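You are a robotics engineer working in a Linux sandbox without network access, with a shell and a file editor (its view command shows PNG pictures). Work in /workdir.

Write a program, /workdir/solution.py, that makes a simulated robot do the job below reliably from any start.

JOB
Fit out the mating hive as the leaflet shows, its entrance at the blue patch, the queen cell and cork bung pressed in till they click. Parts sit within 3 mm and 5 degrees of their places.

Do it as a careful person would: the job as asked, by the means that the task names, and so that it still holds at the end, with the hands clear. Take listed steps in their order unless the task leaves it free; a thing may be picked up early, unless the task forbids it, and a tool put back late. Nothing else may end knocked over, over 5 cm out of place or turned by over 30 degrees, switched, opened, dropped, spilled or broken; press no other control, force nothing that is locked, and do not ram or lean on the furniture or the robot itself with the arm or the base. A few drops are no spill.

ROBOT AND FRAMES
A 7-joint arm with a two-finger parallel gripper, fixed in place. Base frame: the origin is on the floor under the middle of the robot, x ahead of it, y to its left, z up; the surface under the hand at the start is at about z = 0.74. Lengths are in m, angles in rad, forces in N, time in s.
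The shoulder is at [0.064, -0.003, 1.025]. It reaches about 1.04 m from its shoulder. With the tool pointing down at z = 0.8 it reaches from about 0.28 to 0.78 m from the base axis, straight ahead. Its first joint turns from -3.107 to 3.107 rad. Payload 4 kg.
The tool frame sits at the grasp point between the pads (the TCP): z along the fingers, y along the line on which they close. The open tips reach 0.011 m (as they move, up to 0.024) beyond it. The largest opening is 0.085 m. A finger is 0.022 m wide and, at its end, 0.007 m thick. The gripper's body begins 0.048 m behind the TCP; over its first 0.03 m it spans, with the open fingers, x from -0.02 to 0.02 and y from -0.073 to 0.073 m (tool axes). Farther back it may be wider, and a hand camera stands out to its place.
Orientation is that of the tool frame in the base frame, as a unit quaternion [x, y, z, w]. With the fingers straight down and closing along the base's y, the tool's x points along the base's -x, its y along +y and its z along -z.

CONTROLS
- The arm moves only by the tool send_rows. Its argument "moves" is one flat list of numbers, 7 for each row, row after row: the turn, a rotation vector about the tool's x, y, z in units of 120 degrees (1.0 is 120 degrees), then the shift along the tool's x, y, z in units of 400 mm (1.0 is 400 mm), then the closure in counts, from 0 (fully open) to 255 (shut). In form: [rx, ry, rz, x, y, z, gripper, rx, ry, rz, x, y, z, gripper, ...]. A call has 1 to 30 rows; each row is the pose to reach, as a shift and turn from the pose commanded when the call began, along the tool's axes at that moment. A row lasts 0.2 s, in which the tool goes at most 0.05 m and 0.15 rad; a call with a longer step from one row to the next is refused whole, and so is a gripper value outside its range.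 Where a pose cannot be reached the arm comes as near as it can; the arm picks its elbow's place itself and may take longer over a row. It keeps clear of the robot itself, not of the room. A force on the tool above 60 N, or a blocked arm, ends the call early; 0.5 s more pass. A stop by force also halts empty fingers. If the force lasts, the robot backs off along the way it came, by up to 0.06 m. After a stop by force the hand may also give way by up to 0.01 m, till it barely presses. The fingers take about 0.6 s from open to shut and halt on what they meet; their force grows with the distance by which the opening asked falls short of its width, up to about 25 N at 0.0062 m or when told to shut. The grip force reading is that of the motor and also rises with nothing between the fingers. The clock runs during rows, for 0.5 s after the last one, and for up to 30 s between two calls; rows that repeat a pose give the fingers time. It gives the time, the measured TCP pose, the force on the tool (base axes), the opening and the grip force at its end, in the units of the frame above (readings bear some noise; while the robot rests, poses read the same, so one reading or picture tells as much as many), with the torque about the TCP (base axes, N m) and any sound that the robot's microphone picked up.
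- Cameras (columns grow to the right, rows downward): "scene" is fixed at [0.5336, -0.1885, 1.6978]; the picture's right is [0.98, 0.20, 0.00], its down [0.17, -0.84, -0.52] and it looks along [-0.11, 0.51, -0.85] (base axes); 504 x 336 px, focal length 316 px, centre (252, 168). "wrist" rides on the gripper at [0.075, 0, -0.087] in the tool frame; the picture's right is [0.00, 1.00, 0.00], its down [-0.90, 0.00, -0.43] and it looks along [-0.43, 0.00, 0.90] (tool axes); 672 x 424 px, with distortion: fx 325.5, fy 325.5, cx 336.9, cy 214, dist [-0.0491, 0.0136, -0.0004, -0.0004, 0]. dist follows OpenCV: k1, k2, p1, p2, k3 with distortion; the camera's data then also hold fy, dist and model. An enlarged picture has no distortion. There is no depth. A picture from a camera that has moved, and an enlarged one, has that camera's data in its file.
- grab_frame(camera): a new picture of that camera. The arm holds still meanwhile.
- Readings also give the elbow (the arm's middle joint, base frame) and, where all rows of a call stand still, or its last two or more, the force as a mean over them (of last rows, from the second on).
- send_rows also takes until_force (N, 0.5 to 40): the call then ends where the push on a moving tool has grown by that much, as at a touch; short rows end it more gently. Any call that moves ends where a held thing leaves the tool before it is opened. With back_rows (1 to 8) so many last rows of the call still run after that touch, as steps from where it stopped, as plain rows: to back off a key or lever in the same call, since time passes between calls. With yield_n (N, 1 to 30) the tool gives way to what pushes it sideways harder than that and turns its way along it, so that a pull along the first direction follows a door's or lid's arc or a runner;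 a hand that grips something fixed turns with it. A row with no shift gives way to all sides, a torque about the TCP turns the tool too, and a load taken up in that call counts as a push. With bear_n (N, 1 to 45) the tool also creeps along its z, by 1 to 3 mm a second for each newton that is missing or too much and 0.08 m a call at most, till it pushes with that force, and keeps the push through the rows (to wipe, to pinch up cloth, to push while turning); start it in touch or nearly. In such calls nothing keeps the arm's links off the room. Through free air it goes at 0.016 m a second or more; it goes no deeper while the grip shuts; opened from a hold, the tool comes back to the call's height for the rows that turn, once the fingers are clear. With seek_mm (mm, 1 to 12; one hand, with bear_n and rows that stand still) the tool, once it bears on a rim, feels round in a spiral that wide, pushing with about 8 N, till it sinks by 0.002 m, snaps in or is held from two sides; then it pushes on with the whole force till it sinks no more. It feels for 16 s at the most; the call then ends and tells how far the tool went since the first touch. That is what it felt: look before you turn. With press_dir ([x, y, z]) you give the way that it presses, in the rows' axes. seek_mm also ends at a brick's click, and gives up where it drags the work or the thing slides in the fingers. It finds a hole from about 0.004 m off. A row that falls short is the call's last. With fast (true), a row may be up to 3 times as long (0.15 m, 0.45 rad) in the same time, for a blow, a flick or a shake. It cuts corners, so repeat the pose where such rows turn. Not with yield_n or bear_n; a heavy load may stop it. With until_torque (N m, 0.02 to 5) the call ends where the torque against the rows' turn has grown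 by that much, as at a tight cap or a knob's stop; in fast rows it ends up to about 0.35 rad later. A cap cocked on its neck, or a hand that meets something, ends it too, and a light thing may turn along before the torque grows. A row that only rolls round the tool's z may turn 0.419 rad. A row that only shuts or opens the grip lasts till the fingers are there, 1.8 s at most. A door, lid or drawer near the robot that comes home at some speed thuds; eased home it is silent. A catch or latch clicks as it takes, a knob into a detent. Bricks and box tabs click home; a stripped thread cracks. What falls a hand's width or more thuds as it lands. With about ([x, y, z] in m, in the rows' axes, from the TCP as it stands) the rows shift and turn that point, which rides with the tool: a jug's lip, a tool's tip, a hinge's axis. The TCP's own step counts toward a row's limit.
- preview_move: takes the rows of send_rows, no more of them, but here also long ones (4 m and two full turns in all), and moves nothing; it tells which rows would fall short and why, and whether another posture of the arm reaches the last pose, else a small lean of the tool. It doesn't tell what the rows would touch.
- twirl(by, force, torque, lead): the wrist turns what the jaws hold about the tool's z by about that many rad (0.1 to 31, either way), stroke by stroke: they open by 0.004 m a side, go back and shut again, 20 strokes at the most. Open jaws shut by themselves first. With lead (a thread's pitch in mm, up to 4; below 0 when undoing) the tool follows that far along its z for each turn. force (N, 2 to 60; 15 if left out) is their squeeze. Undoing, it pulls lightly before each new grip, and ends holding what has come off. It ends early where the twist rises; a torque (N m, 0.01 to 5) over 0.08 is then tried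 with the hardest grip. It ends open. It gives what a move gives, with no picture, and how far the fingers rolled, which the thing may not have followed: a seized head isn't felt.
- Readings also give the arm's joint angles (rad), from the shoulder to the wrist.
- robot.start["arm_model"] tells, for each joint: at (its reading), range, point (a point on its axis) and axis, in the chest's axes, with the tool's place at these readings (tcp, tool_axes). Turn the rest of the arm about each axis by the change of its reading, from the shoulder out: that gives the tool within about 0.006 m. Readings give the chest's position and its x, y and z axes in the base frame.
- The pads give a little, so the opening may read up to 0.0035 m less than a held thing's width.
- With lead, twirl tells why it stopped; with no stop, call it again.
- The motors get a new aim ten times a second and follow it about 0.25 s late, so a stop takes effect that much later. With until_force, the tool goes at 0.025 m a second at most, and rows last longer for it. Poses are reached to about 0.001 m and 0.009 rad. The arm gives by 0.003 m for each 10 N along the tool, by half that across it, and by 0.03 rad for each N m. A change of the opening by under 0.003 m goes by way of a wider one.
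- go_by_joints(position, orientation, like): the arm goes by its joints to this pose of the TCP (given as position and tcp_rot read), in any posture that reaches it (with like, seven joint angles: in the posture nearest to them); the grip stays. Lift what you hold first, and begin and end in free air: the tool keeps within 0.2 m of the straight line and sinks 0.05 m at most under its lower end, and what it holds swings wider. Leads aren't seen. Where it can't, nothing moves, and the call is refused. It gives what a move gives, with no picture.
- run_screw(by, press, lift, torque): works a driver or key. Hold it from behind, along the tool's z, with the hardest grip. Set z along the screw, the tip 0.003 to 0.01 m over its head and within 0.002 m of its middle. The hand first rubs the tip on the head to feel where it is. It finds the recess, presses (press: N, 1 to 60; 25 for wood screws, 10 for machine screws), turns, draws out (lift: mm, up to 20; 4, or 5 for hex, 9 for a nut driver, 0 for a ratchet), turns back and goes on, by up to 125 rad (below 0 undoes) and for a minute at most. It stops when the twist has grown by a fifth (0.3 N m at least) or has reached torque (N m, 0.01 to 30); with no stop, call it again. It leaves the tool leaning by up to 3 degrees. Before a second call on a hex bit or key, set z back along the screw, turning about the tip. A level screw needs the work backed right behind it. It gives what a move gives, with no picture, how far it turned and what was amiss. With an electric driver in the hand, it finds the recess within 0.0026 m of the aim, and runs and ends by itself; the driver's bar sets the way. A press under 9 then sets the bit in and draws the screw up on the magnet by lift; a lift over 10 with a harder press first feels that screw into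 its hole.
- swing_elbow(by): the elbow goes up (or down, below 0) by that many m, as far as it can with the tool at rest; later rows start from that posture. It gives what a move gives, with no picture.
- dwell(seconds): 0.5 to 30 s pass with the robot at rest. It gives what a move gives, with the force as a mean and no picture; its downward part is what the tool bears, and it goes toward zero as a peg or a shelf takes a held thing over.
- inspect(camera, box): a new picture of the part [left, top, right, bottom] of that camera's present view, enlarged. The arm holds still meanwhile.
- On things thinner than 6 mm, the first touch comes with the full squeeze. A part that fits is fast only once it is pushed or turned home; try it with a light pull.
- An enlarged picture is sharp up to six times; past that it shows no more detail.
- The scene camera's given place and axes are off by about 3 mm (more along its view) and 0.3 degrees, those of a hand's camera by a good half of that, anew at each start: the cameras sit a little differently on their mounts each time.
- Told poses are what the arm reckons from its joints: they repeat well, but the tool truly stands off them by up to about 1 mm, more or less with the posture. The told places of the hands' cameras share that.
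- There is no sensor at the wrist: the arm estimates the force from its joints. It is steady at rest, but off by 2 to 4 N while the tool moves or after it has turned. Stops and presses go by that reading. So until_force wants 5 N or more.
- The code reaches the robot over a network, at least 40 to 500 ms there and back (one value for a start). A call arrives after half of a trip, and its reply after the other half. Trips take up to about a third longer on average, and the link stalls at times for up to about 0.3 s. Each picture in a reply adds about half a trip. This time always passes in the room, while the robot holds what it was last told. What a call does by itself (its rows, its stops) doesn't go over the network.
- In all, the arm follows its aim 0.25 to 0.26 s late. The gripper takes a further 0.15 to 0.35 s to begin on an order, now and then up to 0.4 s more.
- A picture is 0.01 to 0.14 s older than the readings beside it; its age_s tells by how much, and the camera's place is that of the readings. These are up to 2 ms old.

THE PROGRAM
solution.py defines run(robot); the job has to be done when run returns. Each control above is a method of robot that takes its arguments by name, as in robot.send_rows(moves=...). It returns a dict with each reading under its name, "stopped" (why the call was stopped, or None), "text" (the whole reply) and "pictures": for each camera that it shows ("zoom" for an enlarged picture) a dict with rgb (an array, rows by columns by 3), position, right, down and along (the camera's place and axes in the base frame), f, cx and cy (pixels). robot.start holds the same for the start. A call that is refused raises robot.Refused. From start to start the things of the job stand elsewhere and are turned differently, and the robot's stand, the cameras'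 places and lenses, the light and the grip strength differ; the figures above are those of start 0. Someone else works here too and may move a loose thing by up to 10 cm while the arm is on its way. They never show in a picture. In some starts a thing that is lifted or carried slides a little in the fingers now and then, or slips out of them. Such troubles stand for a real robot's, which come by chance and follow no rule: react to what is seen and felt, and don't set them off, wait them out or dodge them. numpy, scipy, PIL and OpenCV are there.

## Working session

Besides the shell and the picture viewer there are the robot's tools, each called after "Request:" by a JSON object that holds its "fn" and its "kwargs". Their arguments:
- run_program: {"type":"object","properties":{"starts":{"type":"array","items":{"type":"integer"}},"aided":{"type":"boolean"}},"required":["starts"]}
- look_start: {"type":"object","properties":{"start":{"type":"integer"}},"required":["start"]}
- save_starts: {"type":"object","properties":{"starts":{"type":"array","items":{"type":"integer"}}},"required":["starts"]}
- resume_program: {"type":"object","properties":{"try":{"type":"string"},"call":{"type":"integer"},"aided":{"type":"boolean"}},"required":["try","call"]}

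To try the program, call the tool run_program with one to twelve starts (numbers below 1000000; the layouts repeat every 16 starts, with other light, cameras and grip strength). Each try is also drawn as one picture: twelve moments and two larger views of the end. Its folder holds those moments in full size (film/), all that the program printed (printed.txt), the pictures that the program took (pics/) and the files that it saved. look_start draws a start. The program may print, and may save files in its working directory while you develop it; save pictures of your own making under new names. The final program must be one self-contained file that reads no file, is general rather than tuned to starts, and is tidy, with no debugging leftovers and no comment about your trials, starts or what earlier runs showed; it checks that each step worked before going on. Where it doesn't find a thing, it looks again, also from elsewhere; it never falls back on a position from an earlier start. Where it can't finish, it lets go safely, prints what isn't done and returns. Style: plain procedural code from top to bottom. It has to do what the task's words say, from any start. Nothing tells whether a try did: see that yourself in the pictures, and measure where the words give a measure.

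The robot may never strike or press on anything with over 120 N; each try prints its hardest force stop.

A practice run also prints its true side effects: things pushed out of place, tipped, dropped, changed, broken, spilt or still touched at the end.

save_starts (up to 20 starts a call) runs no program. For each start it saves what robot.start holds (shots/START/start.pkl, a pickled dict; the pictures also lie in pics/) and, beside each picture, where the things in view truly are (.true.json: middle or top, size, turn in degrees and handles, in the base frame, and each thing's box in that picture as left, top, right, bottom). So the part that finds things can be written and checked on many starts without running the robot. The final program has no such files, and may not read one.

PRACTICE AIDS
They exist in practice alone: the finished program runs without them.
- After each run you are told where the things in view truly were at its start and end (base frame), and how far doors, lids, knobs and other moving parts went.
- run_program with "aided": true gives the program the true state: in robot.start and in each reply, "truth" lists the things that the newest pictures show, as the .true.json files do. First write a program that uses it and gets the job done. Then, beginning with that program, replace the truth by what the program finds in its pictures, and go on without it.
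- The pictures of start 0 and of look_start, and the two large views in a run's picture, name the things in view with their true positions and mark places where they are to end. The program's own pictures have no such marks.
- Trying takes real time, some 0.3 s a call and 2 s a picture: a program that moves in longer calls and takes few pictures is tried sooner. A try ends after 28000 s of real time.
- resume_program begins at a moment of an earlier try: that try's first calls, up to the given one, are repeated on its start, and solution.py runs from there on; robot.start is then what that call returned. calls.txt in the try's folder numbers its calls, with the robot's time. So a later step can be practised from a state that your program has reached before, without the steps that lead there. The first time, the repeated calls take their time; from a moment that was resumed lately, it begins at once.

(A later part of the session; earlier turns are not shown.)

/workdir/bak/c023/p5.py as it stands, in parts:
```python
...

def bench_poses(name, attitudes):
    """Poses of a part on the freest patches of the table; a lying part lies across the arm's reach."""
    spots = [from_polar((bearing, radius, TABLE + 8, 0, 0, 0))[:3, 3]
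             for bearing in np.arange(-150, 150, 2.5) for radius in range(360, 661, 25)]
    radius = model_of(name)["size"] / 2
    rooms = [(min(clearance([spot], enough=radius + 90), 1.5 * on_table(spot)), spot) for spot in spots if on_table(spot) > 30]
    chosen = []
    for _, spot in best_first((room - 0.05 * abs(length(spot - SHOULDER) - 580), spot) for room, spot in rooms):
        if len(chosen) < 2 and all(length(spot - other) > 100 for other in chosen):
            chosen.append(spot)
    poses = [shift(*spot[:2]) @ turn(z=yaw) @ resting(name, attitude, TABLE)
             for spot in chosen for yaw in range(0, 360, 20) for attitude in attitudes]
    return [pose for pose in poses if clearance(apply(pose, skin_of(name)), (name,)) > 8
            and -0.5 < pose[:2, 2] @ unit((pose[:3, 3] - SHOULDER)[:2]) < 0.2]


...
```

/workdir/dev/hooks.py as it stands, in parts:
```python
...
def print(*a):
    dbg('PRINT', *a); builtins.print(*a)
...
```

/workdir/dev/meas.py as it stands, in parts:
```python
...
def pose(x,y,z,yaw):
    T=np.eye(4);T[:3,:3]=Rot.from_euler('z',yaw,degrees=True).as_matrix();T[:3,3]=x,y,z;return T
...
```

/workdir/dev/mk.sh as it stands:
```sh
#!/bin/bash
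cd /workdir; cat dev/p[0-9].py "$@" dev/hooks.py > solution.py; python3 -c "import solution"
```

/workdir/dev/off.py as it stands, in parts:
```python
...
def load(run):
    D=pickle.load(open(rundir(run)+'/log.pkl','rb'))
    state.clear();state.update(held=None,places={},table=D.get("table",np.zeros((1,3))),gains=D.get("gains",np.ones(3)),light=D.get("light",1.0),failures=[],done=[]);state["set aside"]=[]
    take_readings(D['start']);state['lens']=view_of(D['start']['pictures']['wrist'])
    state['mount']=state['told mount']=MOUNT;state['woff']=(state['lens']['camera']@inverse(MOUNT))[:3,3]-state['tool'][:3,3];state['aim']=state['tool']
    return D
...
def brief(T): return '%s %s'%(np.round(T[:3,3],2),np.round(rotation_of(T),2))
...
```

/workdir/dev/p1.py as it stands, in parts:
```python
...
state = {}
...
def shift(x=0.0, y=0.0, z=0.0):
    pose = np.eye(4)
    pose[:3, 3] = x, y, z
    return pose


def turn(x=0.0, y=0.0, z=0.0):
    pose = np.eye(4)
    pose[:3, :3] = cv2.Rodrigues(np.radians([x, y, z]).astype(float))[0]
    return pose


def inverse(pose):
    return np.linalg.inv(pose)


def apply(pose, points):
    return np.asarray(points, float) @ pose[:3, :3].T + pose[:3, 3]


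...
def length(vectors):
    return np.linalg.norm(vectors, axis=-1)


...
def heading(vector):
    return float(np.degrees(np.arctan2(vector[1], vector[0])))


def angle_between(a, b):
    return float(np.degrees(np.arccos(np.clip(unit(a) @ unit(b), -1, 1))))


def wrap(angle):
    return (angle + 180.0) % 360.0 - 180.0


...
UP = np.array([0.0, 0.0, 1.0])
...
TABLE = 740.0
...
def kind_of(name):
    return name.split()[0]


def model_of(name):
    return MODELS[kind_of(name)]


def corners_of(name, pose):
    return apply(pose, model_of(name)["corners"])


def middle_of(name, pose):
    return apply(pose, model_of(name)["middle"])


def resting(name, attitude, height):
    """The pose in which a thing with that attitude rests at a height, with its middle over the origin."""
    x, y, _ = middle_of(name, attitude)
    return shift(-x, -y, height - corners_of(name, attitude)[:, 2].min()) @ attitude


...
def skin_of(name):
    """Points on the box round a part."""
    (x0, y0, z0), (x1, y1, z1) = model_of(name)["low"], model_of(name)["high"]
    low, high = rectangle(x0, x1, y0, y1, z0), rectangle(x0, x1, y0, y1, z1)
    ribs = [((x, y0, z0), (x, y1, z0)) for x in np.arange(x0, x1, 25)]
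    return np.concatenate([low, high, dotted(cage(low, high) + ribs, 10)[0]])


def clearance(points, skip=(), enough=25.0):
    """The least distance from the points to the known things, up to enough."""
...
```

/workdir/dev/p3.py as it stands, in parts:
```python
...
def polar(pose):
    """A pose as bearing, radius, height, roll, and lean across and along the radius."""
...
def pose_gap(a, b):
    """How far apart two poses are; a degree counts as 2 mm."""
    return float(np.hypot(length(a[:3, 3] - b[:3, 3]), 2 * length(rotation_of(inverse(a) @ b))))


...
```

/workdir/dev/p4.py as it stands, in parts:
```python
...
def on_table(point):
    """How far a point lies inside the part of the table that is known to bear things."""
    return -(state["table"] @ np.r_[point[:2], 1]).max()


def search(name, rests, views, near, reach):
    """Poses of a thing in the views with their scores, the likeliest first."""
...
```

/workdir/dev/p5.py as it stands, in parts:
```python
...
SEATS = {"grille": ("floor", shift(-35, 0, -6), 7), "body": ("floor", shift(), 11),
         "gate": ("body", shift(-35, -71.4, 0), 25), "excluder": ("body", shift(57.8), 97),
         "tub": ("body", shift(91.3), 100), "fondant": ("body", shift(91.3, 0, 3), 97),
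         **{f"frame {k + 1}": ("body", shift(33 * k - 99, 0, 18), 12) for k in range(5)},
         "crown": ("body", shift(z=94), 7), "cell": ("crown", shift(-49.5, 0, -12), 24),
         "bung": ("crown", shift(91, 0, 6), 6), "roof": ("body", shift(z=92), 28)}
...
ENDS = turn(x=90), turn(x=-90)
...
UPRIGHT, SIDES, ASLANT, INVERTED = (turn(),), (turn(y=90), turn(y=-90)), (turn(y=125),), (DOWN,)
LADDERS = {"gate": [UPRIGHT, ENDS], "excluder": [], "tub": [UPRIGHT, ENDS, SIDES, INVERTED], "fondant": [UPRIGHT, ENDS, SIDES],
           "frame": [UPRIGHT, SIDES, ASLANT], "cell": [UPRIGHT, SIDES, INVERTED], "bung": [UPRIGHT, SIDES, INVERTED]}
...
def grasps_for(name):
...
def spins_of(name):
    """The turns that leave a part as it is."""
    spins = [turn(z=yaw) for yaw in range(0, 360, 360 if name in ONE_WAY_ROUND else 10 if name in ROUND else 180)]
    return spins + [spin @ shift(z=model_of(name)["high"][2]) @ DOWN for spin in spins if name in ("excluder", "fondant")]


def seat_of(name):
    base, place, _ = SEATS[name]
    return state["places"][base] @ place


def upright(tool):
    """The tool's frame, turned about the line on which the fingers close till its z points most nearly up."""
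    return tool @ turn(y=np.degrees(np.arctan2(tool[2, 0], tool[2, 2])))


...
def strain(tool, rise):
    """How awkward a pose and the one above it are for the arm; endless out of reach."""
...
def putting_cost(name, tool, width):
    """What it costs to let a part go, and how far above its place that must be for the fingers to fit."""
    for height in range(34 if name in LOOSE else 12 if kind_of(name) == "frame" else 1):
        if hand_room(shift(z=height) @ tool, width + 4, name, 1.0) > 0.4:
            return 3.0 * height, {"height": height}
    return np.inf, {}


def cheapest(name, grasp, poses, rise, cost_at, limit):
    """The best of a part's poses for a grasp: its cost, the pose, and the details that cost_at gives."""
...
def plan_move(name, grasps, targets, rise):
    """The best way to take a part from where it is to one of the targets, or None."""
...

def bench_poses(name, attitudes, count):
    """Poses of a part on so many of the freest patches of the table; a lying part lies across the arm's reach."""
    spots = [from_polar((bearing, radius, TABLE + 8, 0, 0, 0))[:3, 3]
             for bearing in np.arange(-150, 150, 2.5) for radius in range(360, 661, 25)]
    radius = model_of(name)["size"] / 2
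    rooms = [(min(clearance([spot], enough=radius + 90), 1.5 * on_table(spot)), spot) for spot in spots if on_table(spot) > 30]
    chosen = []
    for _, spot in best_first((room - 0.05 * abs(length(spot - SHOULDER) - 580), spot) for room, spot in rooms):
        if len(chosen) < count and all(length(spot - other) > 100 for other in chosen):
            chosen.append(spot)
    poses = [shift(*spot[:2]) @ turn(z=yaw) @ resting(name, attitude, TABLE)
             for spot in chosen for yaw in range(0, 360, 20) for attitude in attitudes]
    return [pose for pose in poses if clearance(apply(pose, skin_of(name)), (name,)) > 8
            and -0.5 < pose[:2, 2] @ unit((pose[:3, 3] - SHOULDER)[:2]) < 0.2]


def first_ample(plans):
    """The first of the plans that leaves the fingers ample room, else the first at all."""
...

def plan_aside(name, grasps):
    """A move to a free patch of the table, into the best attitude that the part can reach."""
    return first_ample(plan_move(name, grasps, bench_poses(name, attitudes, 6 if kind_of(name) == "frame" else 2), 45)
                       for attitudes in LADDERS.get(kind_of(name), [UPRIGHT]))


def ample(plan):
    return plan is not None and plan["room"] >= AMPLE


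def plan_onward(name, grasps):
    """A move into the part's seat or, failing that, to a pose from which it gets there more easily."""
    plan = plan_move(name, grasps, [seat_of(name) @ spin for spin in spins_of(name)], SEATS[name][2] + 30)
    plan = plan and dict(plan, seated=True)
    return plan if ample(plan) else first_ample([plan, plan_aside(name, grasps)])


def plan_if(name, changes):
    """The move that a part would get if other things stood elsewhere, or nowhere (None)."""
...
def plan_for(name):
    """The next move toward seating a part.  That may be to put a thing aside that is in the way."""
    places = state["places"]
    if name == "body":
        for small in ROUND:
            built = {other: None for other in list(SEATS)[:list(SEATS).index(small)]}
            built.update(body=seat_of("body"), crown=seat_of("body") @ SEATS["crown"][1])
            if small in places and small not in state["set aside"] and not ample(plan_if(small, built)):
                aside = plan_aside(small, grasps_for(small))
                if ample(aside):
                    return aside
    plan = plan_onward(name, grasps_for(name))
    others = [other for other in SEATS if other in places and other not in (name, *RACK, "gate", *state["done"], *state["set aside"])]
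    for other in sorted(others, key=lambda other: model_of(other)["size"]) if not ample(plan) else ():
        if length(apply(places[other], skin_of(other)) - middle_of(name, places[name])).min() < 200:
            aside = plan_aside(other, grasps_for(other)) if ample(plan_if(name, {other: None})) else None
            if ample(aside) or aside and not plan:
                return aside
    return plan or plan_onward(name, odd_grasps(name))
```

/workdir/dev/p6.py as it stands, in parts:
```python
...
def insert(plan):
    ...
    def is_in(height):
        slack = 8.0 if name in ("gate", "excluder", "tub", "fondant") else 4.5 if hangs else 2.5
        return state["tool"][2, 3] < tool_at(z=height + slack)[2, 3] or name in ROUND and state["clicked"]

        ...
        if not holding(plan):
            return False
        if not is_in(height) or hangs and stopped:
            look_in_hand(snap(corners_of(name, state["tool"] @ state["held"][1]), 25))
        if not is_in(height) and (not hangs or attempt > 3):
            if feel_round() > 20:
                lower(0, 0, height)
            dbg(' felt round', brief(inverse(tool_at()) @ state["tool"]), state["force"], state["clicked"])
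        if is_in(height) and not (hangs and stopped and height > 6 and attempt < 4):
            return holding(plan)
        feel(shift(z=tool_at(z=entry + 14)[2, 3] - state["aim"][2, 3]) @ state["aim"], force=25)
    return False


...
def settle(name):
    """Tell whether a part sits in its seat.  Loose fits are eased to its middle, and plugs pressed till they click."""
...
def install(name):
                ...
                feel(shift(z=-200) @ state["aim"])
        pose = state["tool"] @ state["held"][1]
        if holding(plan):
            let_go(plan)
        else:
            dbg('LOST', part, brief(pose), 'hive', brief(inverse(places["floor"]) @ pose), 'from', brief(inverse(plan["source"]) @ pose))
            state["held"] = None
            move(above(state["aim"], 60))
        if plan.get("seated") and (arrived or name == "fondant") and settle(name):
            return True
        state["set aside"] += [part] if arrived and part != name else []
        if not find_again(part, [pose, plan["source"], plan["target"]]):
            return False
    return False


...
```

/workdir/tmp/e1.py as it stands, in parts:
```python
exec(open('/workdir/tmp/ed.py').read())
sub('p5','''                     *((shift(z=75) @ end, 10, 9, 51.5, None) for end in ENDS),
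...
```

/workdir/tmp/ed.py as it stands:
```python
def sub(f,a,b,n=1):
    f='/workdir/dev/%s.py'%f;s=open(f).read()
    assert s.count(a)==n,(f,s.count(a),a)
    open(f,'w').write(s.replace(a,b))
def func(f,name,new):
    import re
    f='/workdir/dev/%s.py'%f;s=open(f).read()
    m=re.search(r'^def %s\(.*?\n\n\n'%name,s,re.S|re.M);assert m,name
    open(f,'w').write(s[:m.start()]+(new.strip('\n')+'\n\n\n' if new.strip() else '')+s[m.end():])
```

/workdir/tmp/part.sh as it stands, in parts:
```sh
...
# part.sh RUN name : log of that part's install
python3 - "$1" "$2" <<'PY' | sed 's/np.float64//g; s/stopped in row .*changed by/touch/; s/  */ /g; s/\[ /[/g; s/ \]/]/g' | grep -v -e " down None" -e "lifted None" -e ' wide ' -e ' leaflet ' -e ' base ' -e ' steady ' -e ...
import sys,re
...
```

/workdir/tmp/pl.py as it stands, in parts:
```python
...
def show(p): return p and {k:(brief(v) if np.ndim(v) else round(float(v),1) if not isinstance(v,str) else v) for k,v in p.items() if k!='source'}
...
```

```bash
cd /workdir; export OMP_NUM_THREADS=1; grep -A22 "LOST cell" runs/039_start5067/dev.txt | sed 's/np.float64//g; s/  */ /g' | cut -c1-260;  python3 tmp/tr.py 026_start125 tub 0 400 | tail -12 | cut -c1-120; grep "SEATED tub\|SEATED fondant" runs/026_start125/dev.txt | sed 's/np.float64//g; s/{.*//; s/  */ /g' | cut -c1-90
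```

```text
[989 1703s p200] LOST cell [369.8 484.9 894.1] [-0.12 0.48 55.18] hive [-50.9 0. 124.2] [ -0.3 0.16 100.14] from [ 71.9 -139.6 151.1] [ 0.22 0.42 -29.15]
[990 1704s p200] FIND AGAIN cell [369.8 484.9 894.1] [-0.12 0.48 55.18]
[1006 1721s p205] sighted cell [370. 485. 770.] [((0.39), '[378.4 477.6 909.9] [ 42.55 -157.15 -27.01]'), ((0.38), '[363.2 490.8 908.9] [125.22 90.97 5.16]'), ((0.44), '[369.8 483.8 852. ] [-0. 0.19 55.15]')]
[1034 1762s p214] closely cell 9 [((0.6), '[369.9 483.7 914.1] [143.1 108.55 0. ]'), ((0.46), '[367.2 477.6 911.9] [-136.66 -104.87 -19.55]'), ((0.43), '[377.4 478.3 909.9] [ 42.62 -157.16 -26.93]')]
[1034 1762s p214] PLAN cell {'pose': '[-0.2 -0. 12.6] [ 0. 0. 180.]', 'width': 24, 'cost': (9.274089623627404), 'name': 'cell', 'source': '[369.9 483.7 914.1] [-82.2 160.06 -0.6 ]', 'target': '[468.8 148.8 778. ] [ 31.26 -177.27 -0. ]', 'opening': 38, 'room': 
[1038 1797s p215] wide cell 0.38 0.5
[1042 1802s p216] seen cell [-0.6 -0.1 0.1] [-0.04 -0.03 0. ] 0.59 joints [ 51. 41. -12. 65. 9. 75. -8.]
[1045 1807s p216] down None [ 0.9 -0. -0.4] [ 0.18 -0.12 -0.15] [-0.7 0. 1. ]
[1046 1809s p216] shut 23.900000000000002 42.6 [ 0.8 0. -0.4] [ 0.18 -0.12 -0.15] [-0.7 -0.8 0.9]
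[1047 1811s p216] lifted None 23.900000000000002 [-0.2 0.3 -2. ]
[1051 1818s p217] in hand cell [ 0.3 -0.1 -1.2] [ 0.05 0.04 -0. ] 0.29 33
[1053 1823s p217] set down [ 0.1 -0.1 -3.4] [ 0.07 0.25 -0.04] [-0.8 -1.3 1.1]
[1057 1829s p217] FIND AGAIN cell [468.8 148.9 781.4] [-31.27 177.03 0.18]
[1073 1846s p222] sighted cell [469. 149. 770.] [((0.57), '[487.7 173.9 752. ] [ 100.53 42.09 -100.57]'), ((0.56), '[484.5 171.5 747.1] [-58.78 -82. 134.47]'), ((0.44), '[484.1 170.9 758.3] [116.44 -14.59 -47.11]')]
[1102 1888s p231] closely cell 9 [((0.64), '[484.8 171. 742.9] [ 29.67 -64.97 37.72]'), ((0.42), '[445. 130. 755.1] [-37.66 90.8 34.38]'), ((0.4), '[488.4 174.4 752. ] [ 100.31 42.22 -100.49]')]
[1102 1888s p231] PLAN cell {'pose': '[11.3 0. 51.6] [173.03 -0. -49.61]', 'width': 24, 'cost': (44.446360085753696), 'name': 'cell', 'source': '[484.8 171. 742.9] [ 28.11 -65.89 40.21]', 'target': '[370.1 484.7 852.1] [ 0.11 0.29 125.15]', 'opening': 38, 'roo
[1105 1912s p231] >> swing_elbow ['out of reach, approached as far as the arm can: row 1']
[1105 1912s p231] elbow [-30. 23. -38. 136. 74. -12. -33.] [-0.5 -0.2 -0.2] [-0.06 0. -0. ]
[1107 1913s p232] wide cell 0.56 0.5
[1111 1918s p233] seen cell [ 0.2 -0.7 -0.2] [0.06 0.08 0.02] 0.71 joints [ -5. 37. -7. 141. 44. -33. 2.]
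[1114 1923s p233] down None [0.1 0.1 0.2] [-0.11 0.09 0.04] [-0.1 0.3 0.9]
[1115 1925s p233] shut 23.7 41.8 [0. 0. 0.2] [-0.11 0.09 0.04] [-1.3 0.5 -0.1]
[1116 1927s p233] lifted None 23.7 [ 0.6 -1.7 -2.2]
83 look_at_work true [ -0.1  -0.2 118. ] yaw 0 tilt 0 held [  0.3   0.4 117.6] body true [0.7 0.5 0. ] est [-0.04  0.63 
84 side_by_side true [-2.2  3.3  0. ] yaw 0 tilt 0 body true [0.7 0.5 0. ] est [ 0.34  0.55 -0.03] [0.03 0.12 0.1 ]
85 side_by_side true [-1.5  1.2  0. ] yaw 0 tilt 0 body true [0.7 0.5 0. ] est [ 0.34  0.55 -0.03] [0.03 0.12 0.1 ]
108 side_by_side true [0.6 3.3 0. ] yaw 0 tilt 0 body true [0.7 0.5 0. ] est [0.86 0.13 0.01] [0.04 0.12 0.16]
110 side_by_side true [-0.1  1.2  0. ] yaw 0 tilt 0 body true [ 1.4 -0.2  0. ] est [0.86 0.13 0.01] [0.04 0.12 0.16]
112 side_by_side true [0.6 1.9 0. ] yaw 0 tilt 0 body true [ 1.4 -0.2  0. ] est [0.86 0.13 0.01] [0.04 0.12 0.16]
117 side_by_side true [0.6 1.9 0. ] yaw 0 tilt 0 body true [-1.4 -0.2  0. ] est [ 1.44 -0.03 -0.26] [0.04 0.13 0.13]
122 insert true [0.6 1.9 0. ] yaw 0 tilt 0 body true [-1.4 -0.2  0. ] est [-0.2  -0.28 -0.27] [ 0.06  0.14 -0.02]
128 side_by_side true [0.6 1.9 0. ] yaw 0 tilt 0 body true [-1.4 -0.2  0. ] est [-0.39 -0.39 -0.34] [ 0.08  0.14 -0.01]
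133 insert true [0.6 1.9 0. ] yaw 0 tilt 0 body true [-1.4 -0.2  0. ] est [-0.41 -0.48 -0.45] [ 0.1   0.14 -0.04]
139 side_by_side true [0.6 1.9 0. ] yaw 0 tilt 0 body true [-1.4 -0.2  0. ] est [-0.53 -0.47 -0.37] [0.09 0.14 0.04]
144 side_by_side true [0.6 1.9 0. ] yaw 0 tilt 0 body true [-0.7 -0.9  0. ] est [-0.53 -0.47 -0.37] [0.09 0.14 0.04]
[447 890s p84] SEATED tub [-2.2 2.5 0.1] [-0.06 -0.04 0.16] [0.79] (0.8235294117647058, (0
[465 921s p85] SEATED tub [-0.9 0.3 -0.1] [0.05 0.14 0.02] [0.79] (0.5970149253731343, (0.
[485 957s p88] SEATED tub [-1.3 0.3 0.2] [ 0.1 -0.1 -0.02] [0.72] (0.9931506849315068, (0.
[489 961s p89] SEATED fondant [6.8 7.6 0. ] [-0. -0. 0.] [0.03] (0.0111731843575419, (0.89
[494 971s p90] SEATED fondant [ 7.2 -6.4 0. ] [-0. -0. 0.] [0.2] (0.027777777777777776, (0
[572 1108s p108] SEATED tub [-0.1 2.8 -0.1] [ 0.06 -0.15 0.07] [0.7] (0.794392523364486, (
[576 1112s p109] SEATED fondant [3.6 7.2 0. ] [-0. 0. 0.] [0.8] (0.9832402234636871, (0.89
[595 1144s p110] SEATED tub [0.4 0.7 0. ] [-0.05 -0.04 0.03] [0.93] (0.5555555555555556, (
[599 1149s p111] SEATED fondant [2.8 5.6 0. ] [-0. 0. 0.] [0.82] (0.9663865546218487, (0.5
[610 1169s p112] SEATED tub [ 0.5 0.8 -0.1] [-0.06 -0.13 0.07] [0.93] (0.5581395348837209,
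[614 1174s p113] SEATED fondant [0.8 0.4 0. ] [-0. 0. 0.] [0.84] (0.8629032258064516, (0.6
```

```bash
cd /workdir; ls start0 start0/pics runs/039_start5008 runs/039_start5008/film; grep -h "PLAN frame 1\|PLAN fondant\|PLAN frame 5\|PLAN tub" runs/039_*/dev.txt runs/027_*/dev.txt | grep seated | sed -E "s/.*PLAN ([a-z]+ ?[0-9]?).*'pose': '\[([^]]*)\].*'width': ([0-9]+).*'height': ([0-9]+).*/\1 | \2 | \3 h\4/" | sort | uniq -c
```

```text
runs/039_start5008:
calls.txt
dev.txt
film
film.png
log.pkl
pics
printed.txt
solution.py

runs/039_start5008/film:
00_0s.png
01_35s.png
02_69s.png
03_113s.png
04_172s.png
05_246s.png
06_305s.png
07_399s.png
08_510s.png
09_646s.png
10_728s.png
11_822s.png

start0:
pics

start0/pics:
000_scene.json
000_scene.png
000_wrist.json
000_wrist.png
     25 fondant  | -0.  0. 89. | 36 h25
     29 frame 1 | -0.   0.  97.4 | 18 h4
      1 frame 5 |  -0.  -32.6  93.8 | 18 h3
      4 frame 5 | -0.   0.  92.4 | 18 h4
     18 frame 5 | -0.   0.  97.4 | 18 h0
      5 frame 5 | -0.  -4.2 93.7 | 18 h4
      1 frame 5 | -0.  -4.2 98.7 | 18 h0
     26 tub  | -0.   0.  99.9 | 50 h21
```

View /workdir/runs/039_start5008/film.png

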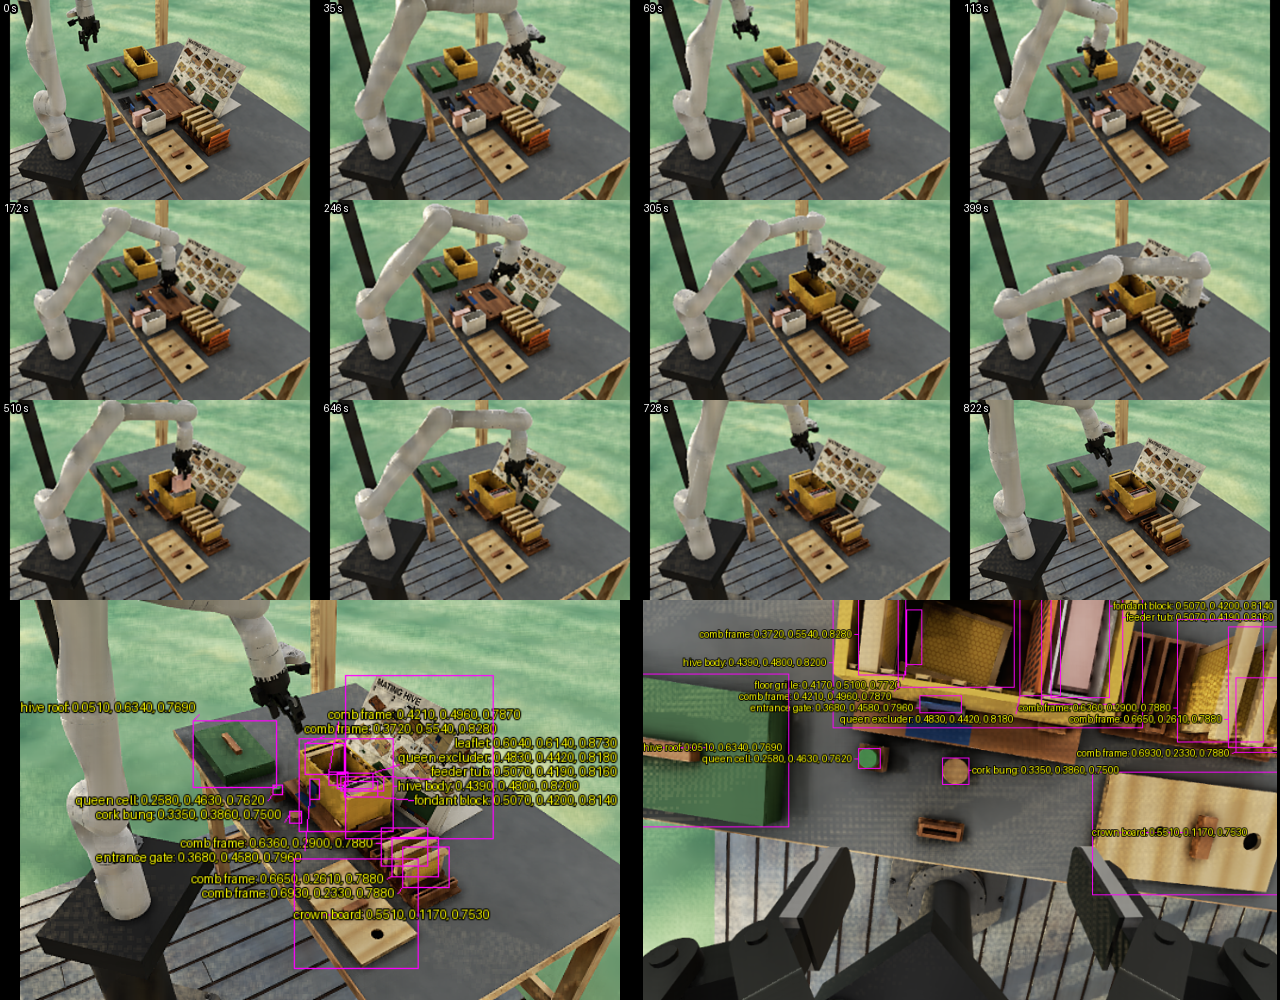

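```bash
cd /workdir; export OMP_NUM_THREADS=1; cat > tmp/push.py <<'E'
"""push.py PATTERNS: mean true body offset, and error of my estimate of it, after each step"""
exec(open('/workdir/dev/off.py').read())
import collections
S=collections.defaultdict(list)
for run in [r for p in sys.argv[1:] for r in sorted(glob.glob('runs/%s_*'%p)) if os.path.exists(r+'/log.pkl') and 'fitted out' in open(r+'/printed.txt').read()]:
    D=load(run);L=D['log'];h=next(e for e in L if 'grille' in e['places'])['places']['floor']
    W=turn(z=round(heading(h[:3,0])/45)*45+90);q=(inverse(W)@h)[:3,3];h=W@shift(round((q[0]-5)/25)*25+5,round((q[1]-30)/25)*25+30,770)@turn(z=-90)
    R={}
    for e in L:
        tb=[t for t in e['truth'] or [] if t['name']=='hive body']
        if tb and 'body' in e['places'] and len(e['done'])>0:
            d=(np.array(tb[0]['centre'])*1000-middle_of('body',h))@h[:3,:3]
            if length(d)<5: R[list(SEATS)[len(e['done'])]]=np.r_[d[:2],(inverse(h)@e['places']['body'])[:2,3]-d[:2]]
    for k,v in R.items(): S[k].append(v)
for k in SEATS:
    if S[k]: a=np.array(S[k]);print('%-9s'%k,len(a),'true',a[:,:2].mean(0),a[:,:2].std(0),'est err',a[:,2:].mean(0),a[:,2:].std(0))
E
python3 tmp/push.py 025 026 027 039; grep -h -B1 -A3 "PLAN frame 1" runs/027_start13[0-4]/dev.txt | grep -c xx; for r in 130 133 134; do grep -A9 "PLAN frame 1" runs/027_start$r/dev.txt | grep "inserted\|in hand"| cut -c1-150;  grep -A9 "PLAN fondant" runs/027_start$r/dev.txt | grep "inserted\|in hand"| cut -c1-150; done; grep -n "" runs/027_start130/calls.txt | sed -n '300,303p' | cut -c1-400
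```

```text
body      43 true [0.22 0.19] [0.63 0.54] est err [-0.19 -0.18] [0.64 0.64]
gate      43 true [0.24 0.39] [0.68 0.53] est err [ 0.08 -0.12] [0.52 0.64]
excluder  43 true [0.34 0.36] [0.67 0.57] est err [-0.19 -0.52] [0.47 0.52]
tub       43 true [0.3  0.29] [0.64 0.58] est err [-0.09 -0.49] [0.59 0.52]
fondant   43 true [0.9  0.25] [0.42 0.59] est err [-0.68 -0.48] [0.69 0.69]
frame 1   43 true [0.03 0.18] [0.91 0.59] est err [ 0.75 -0.31] [1.07 0.5 ]
frame 2   43 true [-0.06  0.16] [0.98 0.59] est err [ 0.1 -0.3] [0.57 0.49]
frame 3   43 true [-0.21  0.16] [0.9  0.61] est err [ 0.07 -0.29] [0.67 0.48]
frame 4   43 true [-0.25  0.14] [0.88 0.59] est err [-0.09 -0.3 ] [0.58 0.46]
frame 5   43 true [-0.33  0.19] [0.83 0.59] est err [-0.1  -0.34] [0.58 0.48]
crown     43 true [-0.25  0.17] [0.81 0.61] est err [-0.18 -0.33] [0.52 0.52]
cell      43 true [-0.23  0.16] [0.81 0.61] est err [-0.19 -0.43] [0.57 0.64]
bung      43 true [-0.21  0.11] [0.79 0.6 ] est err [-0.16 -0.38] [0.57 0.64]
roof      43 true [-0.21  0.11] [0.79 0.6 ] est err [-0.16 -0.38] [0.57 0.64]
0
[372 636s p58]  in hand frame 1 [-0.1  0.3  0.5] [ 0.36  0.03 -0.11] 0.86 5
[378 644s p58]  inserted False 4 [ 0.2  0.8 -4.1] [0.17 0.17 0.11] [ 0.3 -0.1 -0.4] False
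[312 548s p51]  in hand fondant [ 0.   0.3 -3.7] [ 0.25 -0.06  0.  ] 0.69 5
[440 837s p83]  in hand frame 1 [-0.2  0.8  0.6] [ 0.31  0.05 -0.05] 0.83 5
[446 847s p83]  inserted False 4 [ 0.2  0.  -3.9] [ 0.26  0.13 -0.01] [ 0.2  0.  -0.6] False
[339 659s p62]  in hand fondant [-0.2  0.1  0.6] [-0.08  0.06  0.07] 0.65 5
[348 631s p57]  in hand frame 1 [-0.1 -0.4  0.6] [ 0.25  0.04 -0.05] 0.74 5
[353 640s p57]  inserted False 4 [ 0.5 -0.3 -4. ] [0.08 0.06 0.15] [ 0.1 -0.2  0.2] False
[278 511s p48]  in hand fondant [0.2 0.7 0. ] [ 0.16 -0.22  0.08] 0.66 5
[285 525s p48]  inserted False 26 [ -0.5  -0.1 -25.9] [-0.05  0.27  0.16] [ 1.  -0.4 -4.1] False
300:300 533.0 s send_rows
301:301 534.6 s send_rows
302:302 535.7 s dwell
303:303 535.8 s inspect
```

```bash
cd /workdir; export OMP_NUM_THREADS=1; cat tmp/pl.py; cat > tmp/e.py <<'E'
exec(open('/workdir/tmp/ed.py').read())
sub('p5','''            return 3.0 * height, {"height": height}''','''            return 3.0 * height, {"height": height + 2 * (height > 0 and name != "tub")}''')
sub('p6','''not (hangs and stopped and height > 6 and attempt < 4)''','''not (hangs and stopped and attempt < 4 and not is_in(1.7))''')
sub('p6','''        if plan.get("seated") and (arrived or name == "fondant") and settle(name):''','''        over_seat = length((middle_of(name, pose) - middle_of(name, seat_of(name)))[:2]) < 12
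        if plan.get("seated") and over_seat and settle(name):''')
E
python3 tmp/e.py
cat > tmp/g1.py <<'E'
exec(open('/workdir/dev/off.py').read())
D=load('039_start5078')
for i in (47,64,81):
    e=D['log'][i];state['places']=dict(e['places']);state['done']=e['done']
    G=grasps_for('gate');pose=state['places']['gate'];print(i,brief(pose),polar(pose)[:2],'top dir rel',wrap(heading(pose[:3,2])-polar(pose)[0]))
    for nm,T,r in (('seat',[seat_of('gate')@s for s in spins_of('gate')],55),('up',bench_poses('gate',UPRIGHT,2),45),('up6',bench_poses('gate',UPRIGHT,6),45),('flat',bench_poses('gate',ENDS,2),45)):
        p=plan_move('gate',G,T,r);print('  ',nm,len(T),{tuple(polar(t)[:2].round(-1)) for t in T} if 'up' in nm else '',p and (brief(p['pose']),round(p['cost']),p['room']))
    for g in G[:19]:
        a=cheapest('gate',g,[pose@s for s in spins_of('gate')],45,taking_cost,1e4);b=cheapest('gate',g,[seat_of('gate')@s for s in spins_of('gate')],55,putting_cost,1e4);c=cheapest('gate',g,bench_poses('gate',UPRIGHT,6),45,putting_cost,1e4)
        t=angle_between(g['pose'][:3,2],-UP)
        if 20<t<100: print('     tilt',round(t),round(a[0]),round(b[0]),round(c[0]),[round(min(strain(pose@s@g['pose'],45),1e4)) for s in spins_of('gate')])
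E
python3 tmp/g1.py
```

```text
exec(open('/workdir/dev/off.py').read())
def table_of(D):
    P=[e for e in D['log'] if e['by']=='confirm' and 'grille' in e['places']][0]['places']
    return ConvexHull(np.concatenate([corners_of(t,p)[:,:2] for t,p in P.items() if t!='robot'])).equations
def show(p): return p and {k:(brief(v) if np.ndim(v) else round(float(v),1) if not isinstance(v,str) else v) for k,v in p.items() if k!='source'}
if __name__=='__main__':
  for r,n,P in(('029_start157','frame 2',None),('029_start159','frame 4',None),('029_start156','frame 2',shift(318.,523.6,802.)@turn(94.01,-1.9,86.96))):
    D=load(r);state['places']=dict(D['places']);state['done']=D['log'][-1]['done'];state['table']=table_of(D)
    if P is not None: state['places'][n]=P
    t=time.time();print(r,show(plan_for(n)),round(time.time()-t))
    for k in list(state['places']):
        if kind_of(k)=='frame' and k!=n and k not in state['done']: del state['places'][k]
    if P is None: print('  empty rack',show(plan_for(n)))
47 [246.82 419.9  743.22] [63.91 77.24 77.09] [ 66.01 459.58] top dir rel -55.22512205204794
   seat 2  None
   up 36 {(np.float64(80.0), np.float64(660.0)), (np.float64(80.0), np.float64(460.0))} None
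   up6 66 {(np.float64(80.0), np.float64(660.0)), (np.float64(80.0), np.float64(560.0)), (np.float64(80.0), np.float64(460.0)), (np.float64(70.0), np.float64(510.0)), (np.float64(60.0), np.float64(440.0)), (np.float64(40.0), np.float64(510.0))} None
   flat 16  ('[ 0.   19.83 42.  ] [ 69.28  69.28 -69.28]', 4, np.float64(5.629013858137455))
     tilt 24 10000 15 15 [10000, 10000]
     tilt 24 10000 22 15 [10000, 10000]
     tilt 32 10000 22 20 [10000, 10000]
     tilt 32 10000 26 19 [10000, 10000]
     tilt 40 10000 24 24 [10000, 31]
     tilt 40 10000 61 25 [36, 10000]
     tilt 48 10000 29 29 [10000, 26]
     tilt 48 10000 49 30 [31, 10000]
     tilt 56 10000 34 34 [10000, 21]
     tilt 56 10000 45 35 [26, 10000]
     tilt 75 10000 10000 10000 [10000, 10]
     tilt 75 10000 10000 10000 [13, 10000]
     tilt 90 10000 10000 10000 [10000, 1]
     tilt 90 3 10000 10000 [3, 10000]
64 [255.73 642.23 743.73] [ 74.44 -62.5  -61.51] [ 73.05 671.39] top dir rel 116.91120076106074
   seat 2  None
   up 36 {(np.float64(60.0), np.float64(460.0)), (np.float64(80.0), np.float64(460.0))} None
   up6 62 {(np.float64(20.0), np.float64(580.0)), (np.float64(80.0), np.float64(580.0)), (np.float64(80.0), np.float64(460.0)), (np.float64(60.0), np.float64(460.0)), (np.float64(40.0), np.float64(510.0)), (np.float64(50.0), np.float64(390.0))} None
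   flat 16  ('[  2.89 -19.74  26.  ] [-89.84  -6.28   6.28]', 40, np.float64(1.9247267483565338))
     tilt 24 10000 15 15 [10000, 10000]
     tilt 24 10000 22 15 [10000, 10000]
     tilt 32 10000 22 19 [10000, 10000]
     tilt 32 10000 26 19 [10000, 10000]
     tilt 40 10000 24 24 [10000, 10000]
     tilt 40 10000 61 25 [10000, 10000]
     tilt 48 10000 29 29 [10000, 10000]
     tilt 48 10000 49 30 [10000, 10000]
     tilt 56 10000 34 34 [10000, 23]
     tilt 56 10000 45 35 [23, 10000]
     tilt 75 10000 10000 10000 [10000, 12]
     tilt 75 10000 10000 10000 [11, 10000]
     tilt 90 88 10000 10000 [10000, 3]
     tilt 90 87 10000 10000 [2, 10000]
81 [165.   448.8  743.12] [-73.56 -61.33  62.03] [ 76.83 460.92] top dir rel 92.9798786064888
   seat 2  None
   up 36 {(np.float64(80.0), np.float64(660.0)), (np.float64(60.0), np.float64(460.0))} None
   up6 68 {(np.float64(20.0), np.float64(580.0)), (np.float64(80.0), np.float64(660.0)), (np.float64(80.0), np.float64(540.0)), (np.float64(60.0), np.float64(460.0)), (np.float64(40.0), np.float64(510.0)), (np.float64(50.0), np.float64(390.0))} None
   flat 16  ('[ 0.   19.83 42.  ] [ 69.28  69.28 -69.28]', 3, 6.0)
     tilt 24 10000 15 15 [10000, 10000]
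     tilt 24 10000 22 15 [10000, 10000]
     tilt 32 10000 22 19 [10000, 10000]
     tilt 32 10000 26 20 [10000, 10000]
     tilt 40 10000 24 24 [10000, 10000]
     tilt 40 10000 61 25 [10000, 10000]
     tilt 48 10000 29 29 [10000, 10000]
     tilt 48 10000 49 30 [10000, 10000]
     tilt 56 10000 34 34 [10000, 10000]
     tilt 56 10000 45 36 [10000, 10000]
     tilt 75 12 10000 10000 [10, 10000]
     tilt 75 13 10000 10000 [10000, 11]
     tilt 90 2 10000 10000 [2, 10000]
     tilt 90 2 10000 10000 [10000, 2]
```

```bash
cd /workdir; export OMP_NUM_THREADS=1; cat > tmp/e.py <<'E'
exec(open('/workdir/tmp/ed.py').read())
func('p5','plan_aside','''
def supposing(changes, planner, *arguments):
    """What a planner would give if things stood elsewhere, or nowhere (None)."""
    places = state["places"]
    state["places"] = {name: pose for name, pose in {**places, **changes}.items() if pose is not None}
    plan = planner(*arguments)
    state["places"] = places
    return plan


def plan_step(name, grasps, targets, beyond):
    """A move to one of the targets, if possible to one from which a second move reaches one of the poses beyond."""
    plans = []
    while len(plans) < 10 and None not in plans:
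        plans.append(plan_move(name, grasps, targets, 45))
        if plans[-1]:
            if not beyond or ample(supposing({name: plans[-1]["target"]}, plan_move, name, grasps_for(name), beyond, 45)):
                return plans[-1]
            targets = [target for target in targets if pose_gap(target, plans[-1]["target"]) > 50]
    return plans[0]


def plan_aside(name, grasps):
    """A move to a free patch of the table, into the best attitude that the part can reach."""
    rungs = [bench_poses(name, attitudes) for attitudes in LADDERS.get(kind_of(name), [UPRIGHT])]
    return first_ample(plan_step(name, grasps, targets, sum(rungs[:k], seats_of(name) if k else []))
                       for k, targets in enumerate(rungs))
''')
func('p5','plan_if','''
def free_if(name, changes):
    """Whether a part would be easy to take if other things stood elsewhere, or nowhere (None)."""
    return ample(supposing(changes, plan_onward, name, grasps_for(name)))
''')
sub('p5','not ample(plan_if(small, built))','not free_if(small, built)')
sub('p5','if ample(plan_if(name, {other: None})) else','if free_if(name, {other: None}) else')
sub('p5','[seat_of(name) @ spin for spin in spins_of(name)], SEATS','seats_of(name), SEATS')
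sub('p5','''def upright(tool):''','''def seats_of(name):
    return [seat_of(name) @ spin for spin in spins_of(name)]


def upright(tool):''')
sub('p5','''def bench_poses(name, attitudes, count):
    """Poses of a part on so many of the freest patches''','''def bench_poses(name, attitudes):
    """Poses of a part on the freest patches''')
sub('p5','''    radius = model_of(name)["size"] / 2
''','''    radius, count = model_of(name)["size"] / 2, 6 if kind_of(name) in ("frame", "gate") else 3
''')
E
python3 tmp/e.py
cat > tmp/g1.py <<'E'
__name__='x';exec(open('/workdir/tmp/pl.py').read())
D=load('039_start5078')
for i in (47,64,81):
    e=D['log'][i];state['places']=dict(e['places']);state['done']=e['done']
    for k in range(5):
        t=time.time();p=plan_for('gate');print(i,k,show(p),round(time.time()-t))
        if not p or p.get('seated'): break
        state['places'][p['name']]=p['target']
E
python3 tmp/g1.py; head -c 1500 tmp/drops.py; ls -la tmp/*.py | awk '{print $9}' | tr '\n' ' '; sed -n 1,40p tmp/plan.py
```

```text
47 0 {'pose': '[ 0.   19.83 42.  ] [ 69.28  69.28 -69.28]', 'width': 44.0, 'cost': 4.2, 'name': 'gate', 'target': '[117.36 466.01 743.  ] [80.93 46.72 46.72]', 'opening': 58.0, 'room': 5.6, 'height': 0.0} 4
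47 1 {'pose': '[ -0.   -22.23  52.38] [-93.47 -93.47 -49.7 ]', 'width': 44.0, 'cost': 56.4, 'name': 'gate', 'target': '[331.3  494.62 770.56] [ -0.05   0.05 -45.09]', 'opening': 58.0, 'room': 6.0, 'height': 0.0, 'seated': 1.0} 0
64 0 {'pose': '[  2.89 -19.74  26.  ] [-89.84  -6.28   6.28]', 'width': 52.0, 'cost': 46.5, 'name': 'gate', 'target': '[117.36 466.01 743.  ] [-52.38  90.73 -90.73]', 'opening': 57.0, 'room': 1.9, 'height': 0.0} 9
64 1 {'pose': '[ -0.   -22.23  52.38] [-93.47 -93.47 -49.7 ]', 'width': 44.0, 'cost': 56.4, 'name': 'gate', 'target': '[331.3  494.62 770.56] [ -0.05   0.05 -45.09]', 'opening': 58.0, 'room': 6.0, 'height': 0.0, 'seated': 1.0} 0
81 0 {'pose': '[ 0.   19.83 42.  ] [ 69.28  69.28 -69.28]', 'width': 44.0, 'cost': 3.5, 'name': 'gate', 'target': '[256.43 642.03 743.  ] [ 73.72 -61.86 -61.86]', 'opening': 58.0, 'room': 6.0, 'height': 0.0} 11
81 1 {'pose': '[ 0.   19.83 42.  ] [ 69.28  69.28 -69.28]', 'width': 44.0, 'cost': 20.2, 'name': 'gate', 'target': '[117.36 466.01 743.  ] [80.93 46.72 46.72]', 'opening': 58.0, 'room': 1.9, 'height': 0.0} 10
81 2 {'pose': '[ -0.   -22.23  52.38] [-93.47 -93.47 -49.7 ]', 'width': 44.0, 'cost': 56.4, 'name': 'gate', 'target': '[331.3  494.62 770.56] [ -0.05   0.05 -45.09]', 'opening': 58.0, 'room': 6.0, 'height': 0.0, 'seated': 1.0} 0
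exec(open('/workdir/dev/off.py').read())
C=[]
for run in sorted(glob.glob('runs/018_*')):
    D=load(run);L=D['log']
    for i,e in enumerate(L):
        if 'drop' in e:
            es=[x for x in L[i:i+7] if x['by'] in ('stereo','oblique')]
            for x in es: x['fits']=[]
            C.append(dict(run=run[-2:],i=i,es=es,**e['drop']))
pickle.dump(C,open('tmp/drops.pkl','wb'))
print([(k,c['run'],c['name'],c['truth']['tilt']) for k,c in enumerate(C)])
tmp/acc.py tmp/b1.py tmp/b2.py tmp/bench.py tmp/bundle.py tmp/cl.py tmp/cl2.py tmp/col.py tmp/col2.py tmp/col3.py tmp/col4.py tmp/coll.py tmp/comb.py tmp/combs.py tmp/crop.py tmp/d1.py tmp/drops.py tmp/e.py tmp/e1.py tmp/e2.py tmp/ed.py tmp/final.py tmp/g1.py tmp/inhand.py tmp/jolt.py tmp/lay.py tmp/light.py tmp/m.py tmp/mast.py tmp/mont.py tmp/moves.py tmp/multi.py tmp/pl.py tmp/plan.py tmp/pm.py tmp/push.py tmp/r112.py tmp/res.py tmp/roofb.py tmp/share.py tmp/share2.py tmp/show.py tmp/sl.py tmp/srch.py tmp/stats.py tmp/t.py tmp/t1.py tmp/t2.py tmp/t3.py tmp/t4.py tmp/t5.py tmp/tr.py tmp/v1.py tmp/v2.py tmp/v3.py tmp/v4.py tmp/why.py exec(open('/workdir/dev/off.py').read())
LAY=pickle.load(open('tmp/lay.pkl','rb'))
for k in map(int,sys.argv[1].split(',')):
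    state.update(places=dict(LAY[k]),failures=[],done=[]);state['set aside']=[];t0=time.time();out='%2d'%k
    state["table"] = ConvexHull(np.concatenate([corners_of(name, pose)[:, :2] for name, pose in state["places"].items() if name != "robot"])).equations
    for n in SEATS:
        for it in range(4):
            p=plan_for(n)
            if p is None: out+=' | %s NONE'%n;state['places'][n]=seat_of(n);break
            a,b=p['source']@p['pose'],p['target']@p['pose']
            if p['cost']-3*p['height']>25 or not p.get('seated'): out+=' | %s%s c%.0f h%d o%d lean %.0f/%.0f roll %.0f/%.0f'%(p['name'],'' if p.get('seated') else '*',p['cost'],p['height'],p['opening']-p['width'],angle_between(a[:3,2],-UP),angle_between(b[:3,2],-UP),polar(a)[3],polar(b)[3])
            state['set aside']+=[p['name']]*(p['name']!=n);state['places'][p['name']]=p['target'] if not p.get('seated') else seat_of(n)
            if p.get('seated'): state['done'].append(n);break
    print(out,'%.0fs'%(time.time()-t0),flush=True)
```

```bash
cd /workdir; export OMP_NUM_THREADS=1 OPENBLAS_NUM_THREADS=1; cat > tmp/nat.py <<'E'
import glob,re,sys
n=0
for f in sorted(glob.glob('/workdir/runs/0[2-9]*/dev.txt')):
    r=f.split('/')[-2]
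    if r[:3]<sys.argv[1]: continue
    L=open(f).read().split('\n');n+=1;out=[]
    for i,l in enumerate(L):
        if 'LOST' in l and not any('INDUCED' in x for x in L[max(0,i-3):i]):
            m=re.search(r'LOST (\D+?(?: \d)?) \[',l);h=re.search(r'hive \[([^\]]*)\]',l);fr=re.search(r'from \[([^\]]*)\]',l)
            out.append(m[1]+(' '+','.join('%.0f'%float(x) for x in fr[1].split()) if fr else ''))
    if out: print(r.replace('_start',':'),out)
print(n)
E
python3 tmp/nat.py 023
cat > tmp/mc.py <<'E'
"""mc.py seed count kinds: plan chains from random landings"""
__name__='x';exec(open('/workdir/tmp/pl.py').read())
LAY=pickle.load(open('tmp/lay.pkl','rb'))
ATT={'frame':SIDES*3+UPRIGHT+INVERTED,'gate':ENDS,'tub':SIDES+ENDS[:1]+UPRIGHT,'fondant':SIDES*2+ENDS[:1]+UPRIGHT,'cell':(turn(y=76),),'bung':UPRIGHT+INVERTED,'grille':UPRIGHT,'crown':UPRIGHT,'roof':UPRIGHT,'body':UPRIGHT}
def case(seed,kind):
    g=np.random.default_rng(seed);k=int(g.integers(16));n=kind+(' %d'%g.integers(1,6) if kind=='frame' else '')
    state.update(places=dict(LAY[k]),failures=[],done=[],held=None);state['set aside']=[];P=state['places']
    state["table"]=ConvexHull(np.concatenate([corners_of(a,b)[:,:2] for a,b in P.items() if a!="robot"])).equations
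    for m in SEATS:
        if m==n: break
        P[m]=seat_of(m);state['done'].append(m)
    a,b=middle_of(n,P.pop(n)),middle_of(n,seat_of(n))
    for _ in range(5000):
        p=a+(b-a)*g.random()+g.normal(size=3)*45
        T=shift(*p[:2])@turn(z=g.uniform(0,360))@resting(n,ATT[kind][g.integers(len(ATT[kind]))],TABLE)
        if on_table(p)>0 and clearance(np.r_[apply(T,skin_of(n)),apply(T,model_of(n)['filling'])])>0.5: break
    P[n]=T;return k,n
if sys.argv[0].endswith('mc.py'):
  for seed in range(int(sys.argv[1]),int(sys.argv[1])+int(sys.argv[2])):
    for kind in sys.argv[3].split(','):
        k,n=case(seed,kind);P=state['places'];t=time.time();out=[];h=inverse(P['floor'])@P[n];res='LOOP'
        for it in range(7):
            p=plan_for(n)
            if p is None: res='NONE';break
            out.append('%s%d/%.1f/c%.0f'%('' if p['name']==n else p['name'],angle_between(p['target'][:3,2],UP),p['room'],p['cost']))
            if p.get('seated'): res='ok';break
            T=p['target']
            if kind=='frame' and 100<angle_between(T[:3,2],UP)<170: T=shift(*middle_of(n,T)[:2])@turn(z=heading(T[:3,2]))@resting(n,turn(y=90),TABLE)
            P[p['name']]=T;state['set aside']+=[p['name']]*(p['name']!=n)
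        print(res,seed,n,'lay',k,middle_of(n,h).round()[:2],'tilt %d'%angle_between(h[:3,2],UP),out,'%.0fs'%(time.time()-t),flush=True)
E
(nohup python3 tmp/mc.py 0 30 frame > tmp/mc1.txt 2>&1 &) ; (nohup python3 tmp/mc.py 0 14 gate,tub,fondant,cell,bung,grille > tmp/mc2.txt 2>&1 &); dev/mk.sh; mkdir -p bak/c040; cp dev/p?.py bak/c040
```

```text
023:86 ['body 300,-44,64']
023:95 ['cell -174,-20,-181', 'cell -168,171,174']
024:100 ['gate 38,-158,-134', 'gate -16,104,44', 'frame 4 -306,-11,140']
024:96 ['tub -0,0,27', 'frame 3 -1,0,35', 'crown -58,63,149']
025:109 ['frame 1 -294,1,75', 'crown -156,134,151', 'roof 0,-1,36']
025:111 ['frame 5 1,1,35']
025:86 ['frame 2 -300,1,47']
025:95 ['frame 5 -311,4,140', 'frame 5 -33,12,119']
026:118 ['body 172,-5,61']
026:119 ['body 154,59,104', 'frame 1 -293,-0,139']
026:120 ['frame 3 -306,1,70']
026:121 ['frame 2 1,-0,29', 'frame 2 1,-0,15']
026:125 ['fondant 0,-0,35']
027:132 ['frame 4 -313,-0,86']
027:133 ['frame 1 -66,17,140']
027:137 ['fondant 34,118,148', 'frame 2 -301,0,140']
027:141 ['frame 2 1,-0,27', 'frame 5 0,1,36']
027:143 ['frame 4 -312,2,140']
029:150 ['frame 4 0,1,41']
029:156 ['frame 2 1,1,36', 'frame 2 -154,20,139']
029:157 ['frame 2 0,2,114']
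029:158 ['fondant 0,1,35', 'gate -8,65,158']
029:159 ['frame 4 -256,14,139']
037:159 ['frame 5 -319,3,141']
038:156 ['frame 3 -145,21,139', 'frame 3 -62,48,149']
039:5008 ['grille -63,-229,35', 'frame 1 1,1,36']
039:5021 ['crown -10,11,149']
039:5024 ['frame 4 -1,0,27']
039:5067 ['frame 1 -187,18,140']
039:5070 ['frame 3 -27,9,140']
81
```

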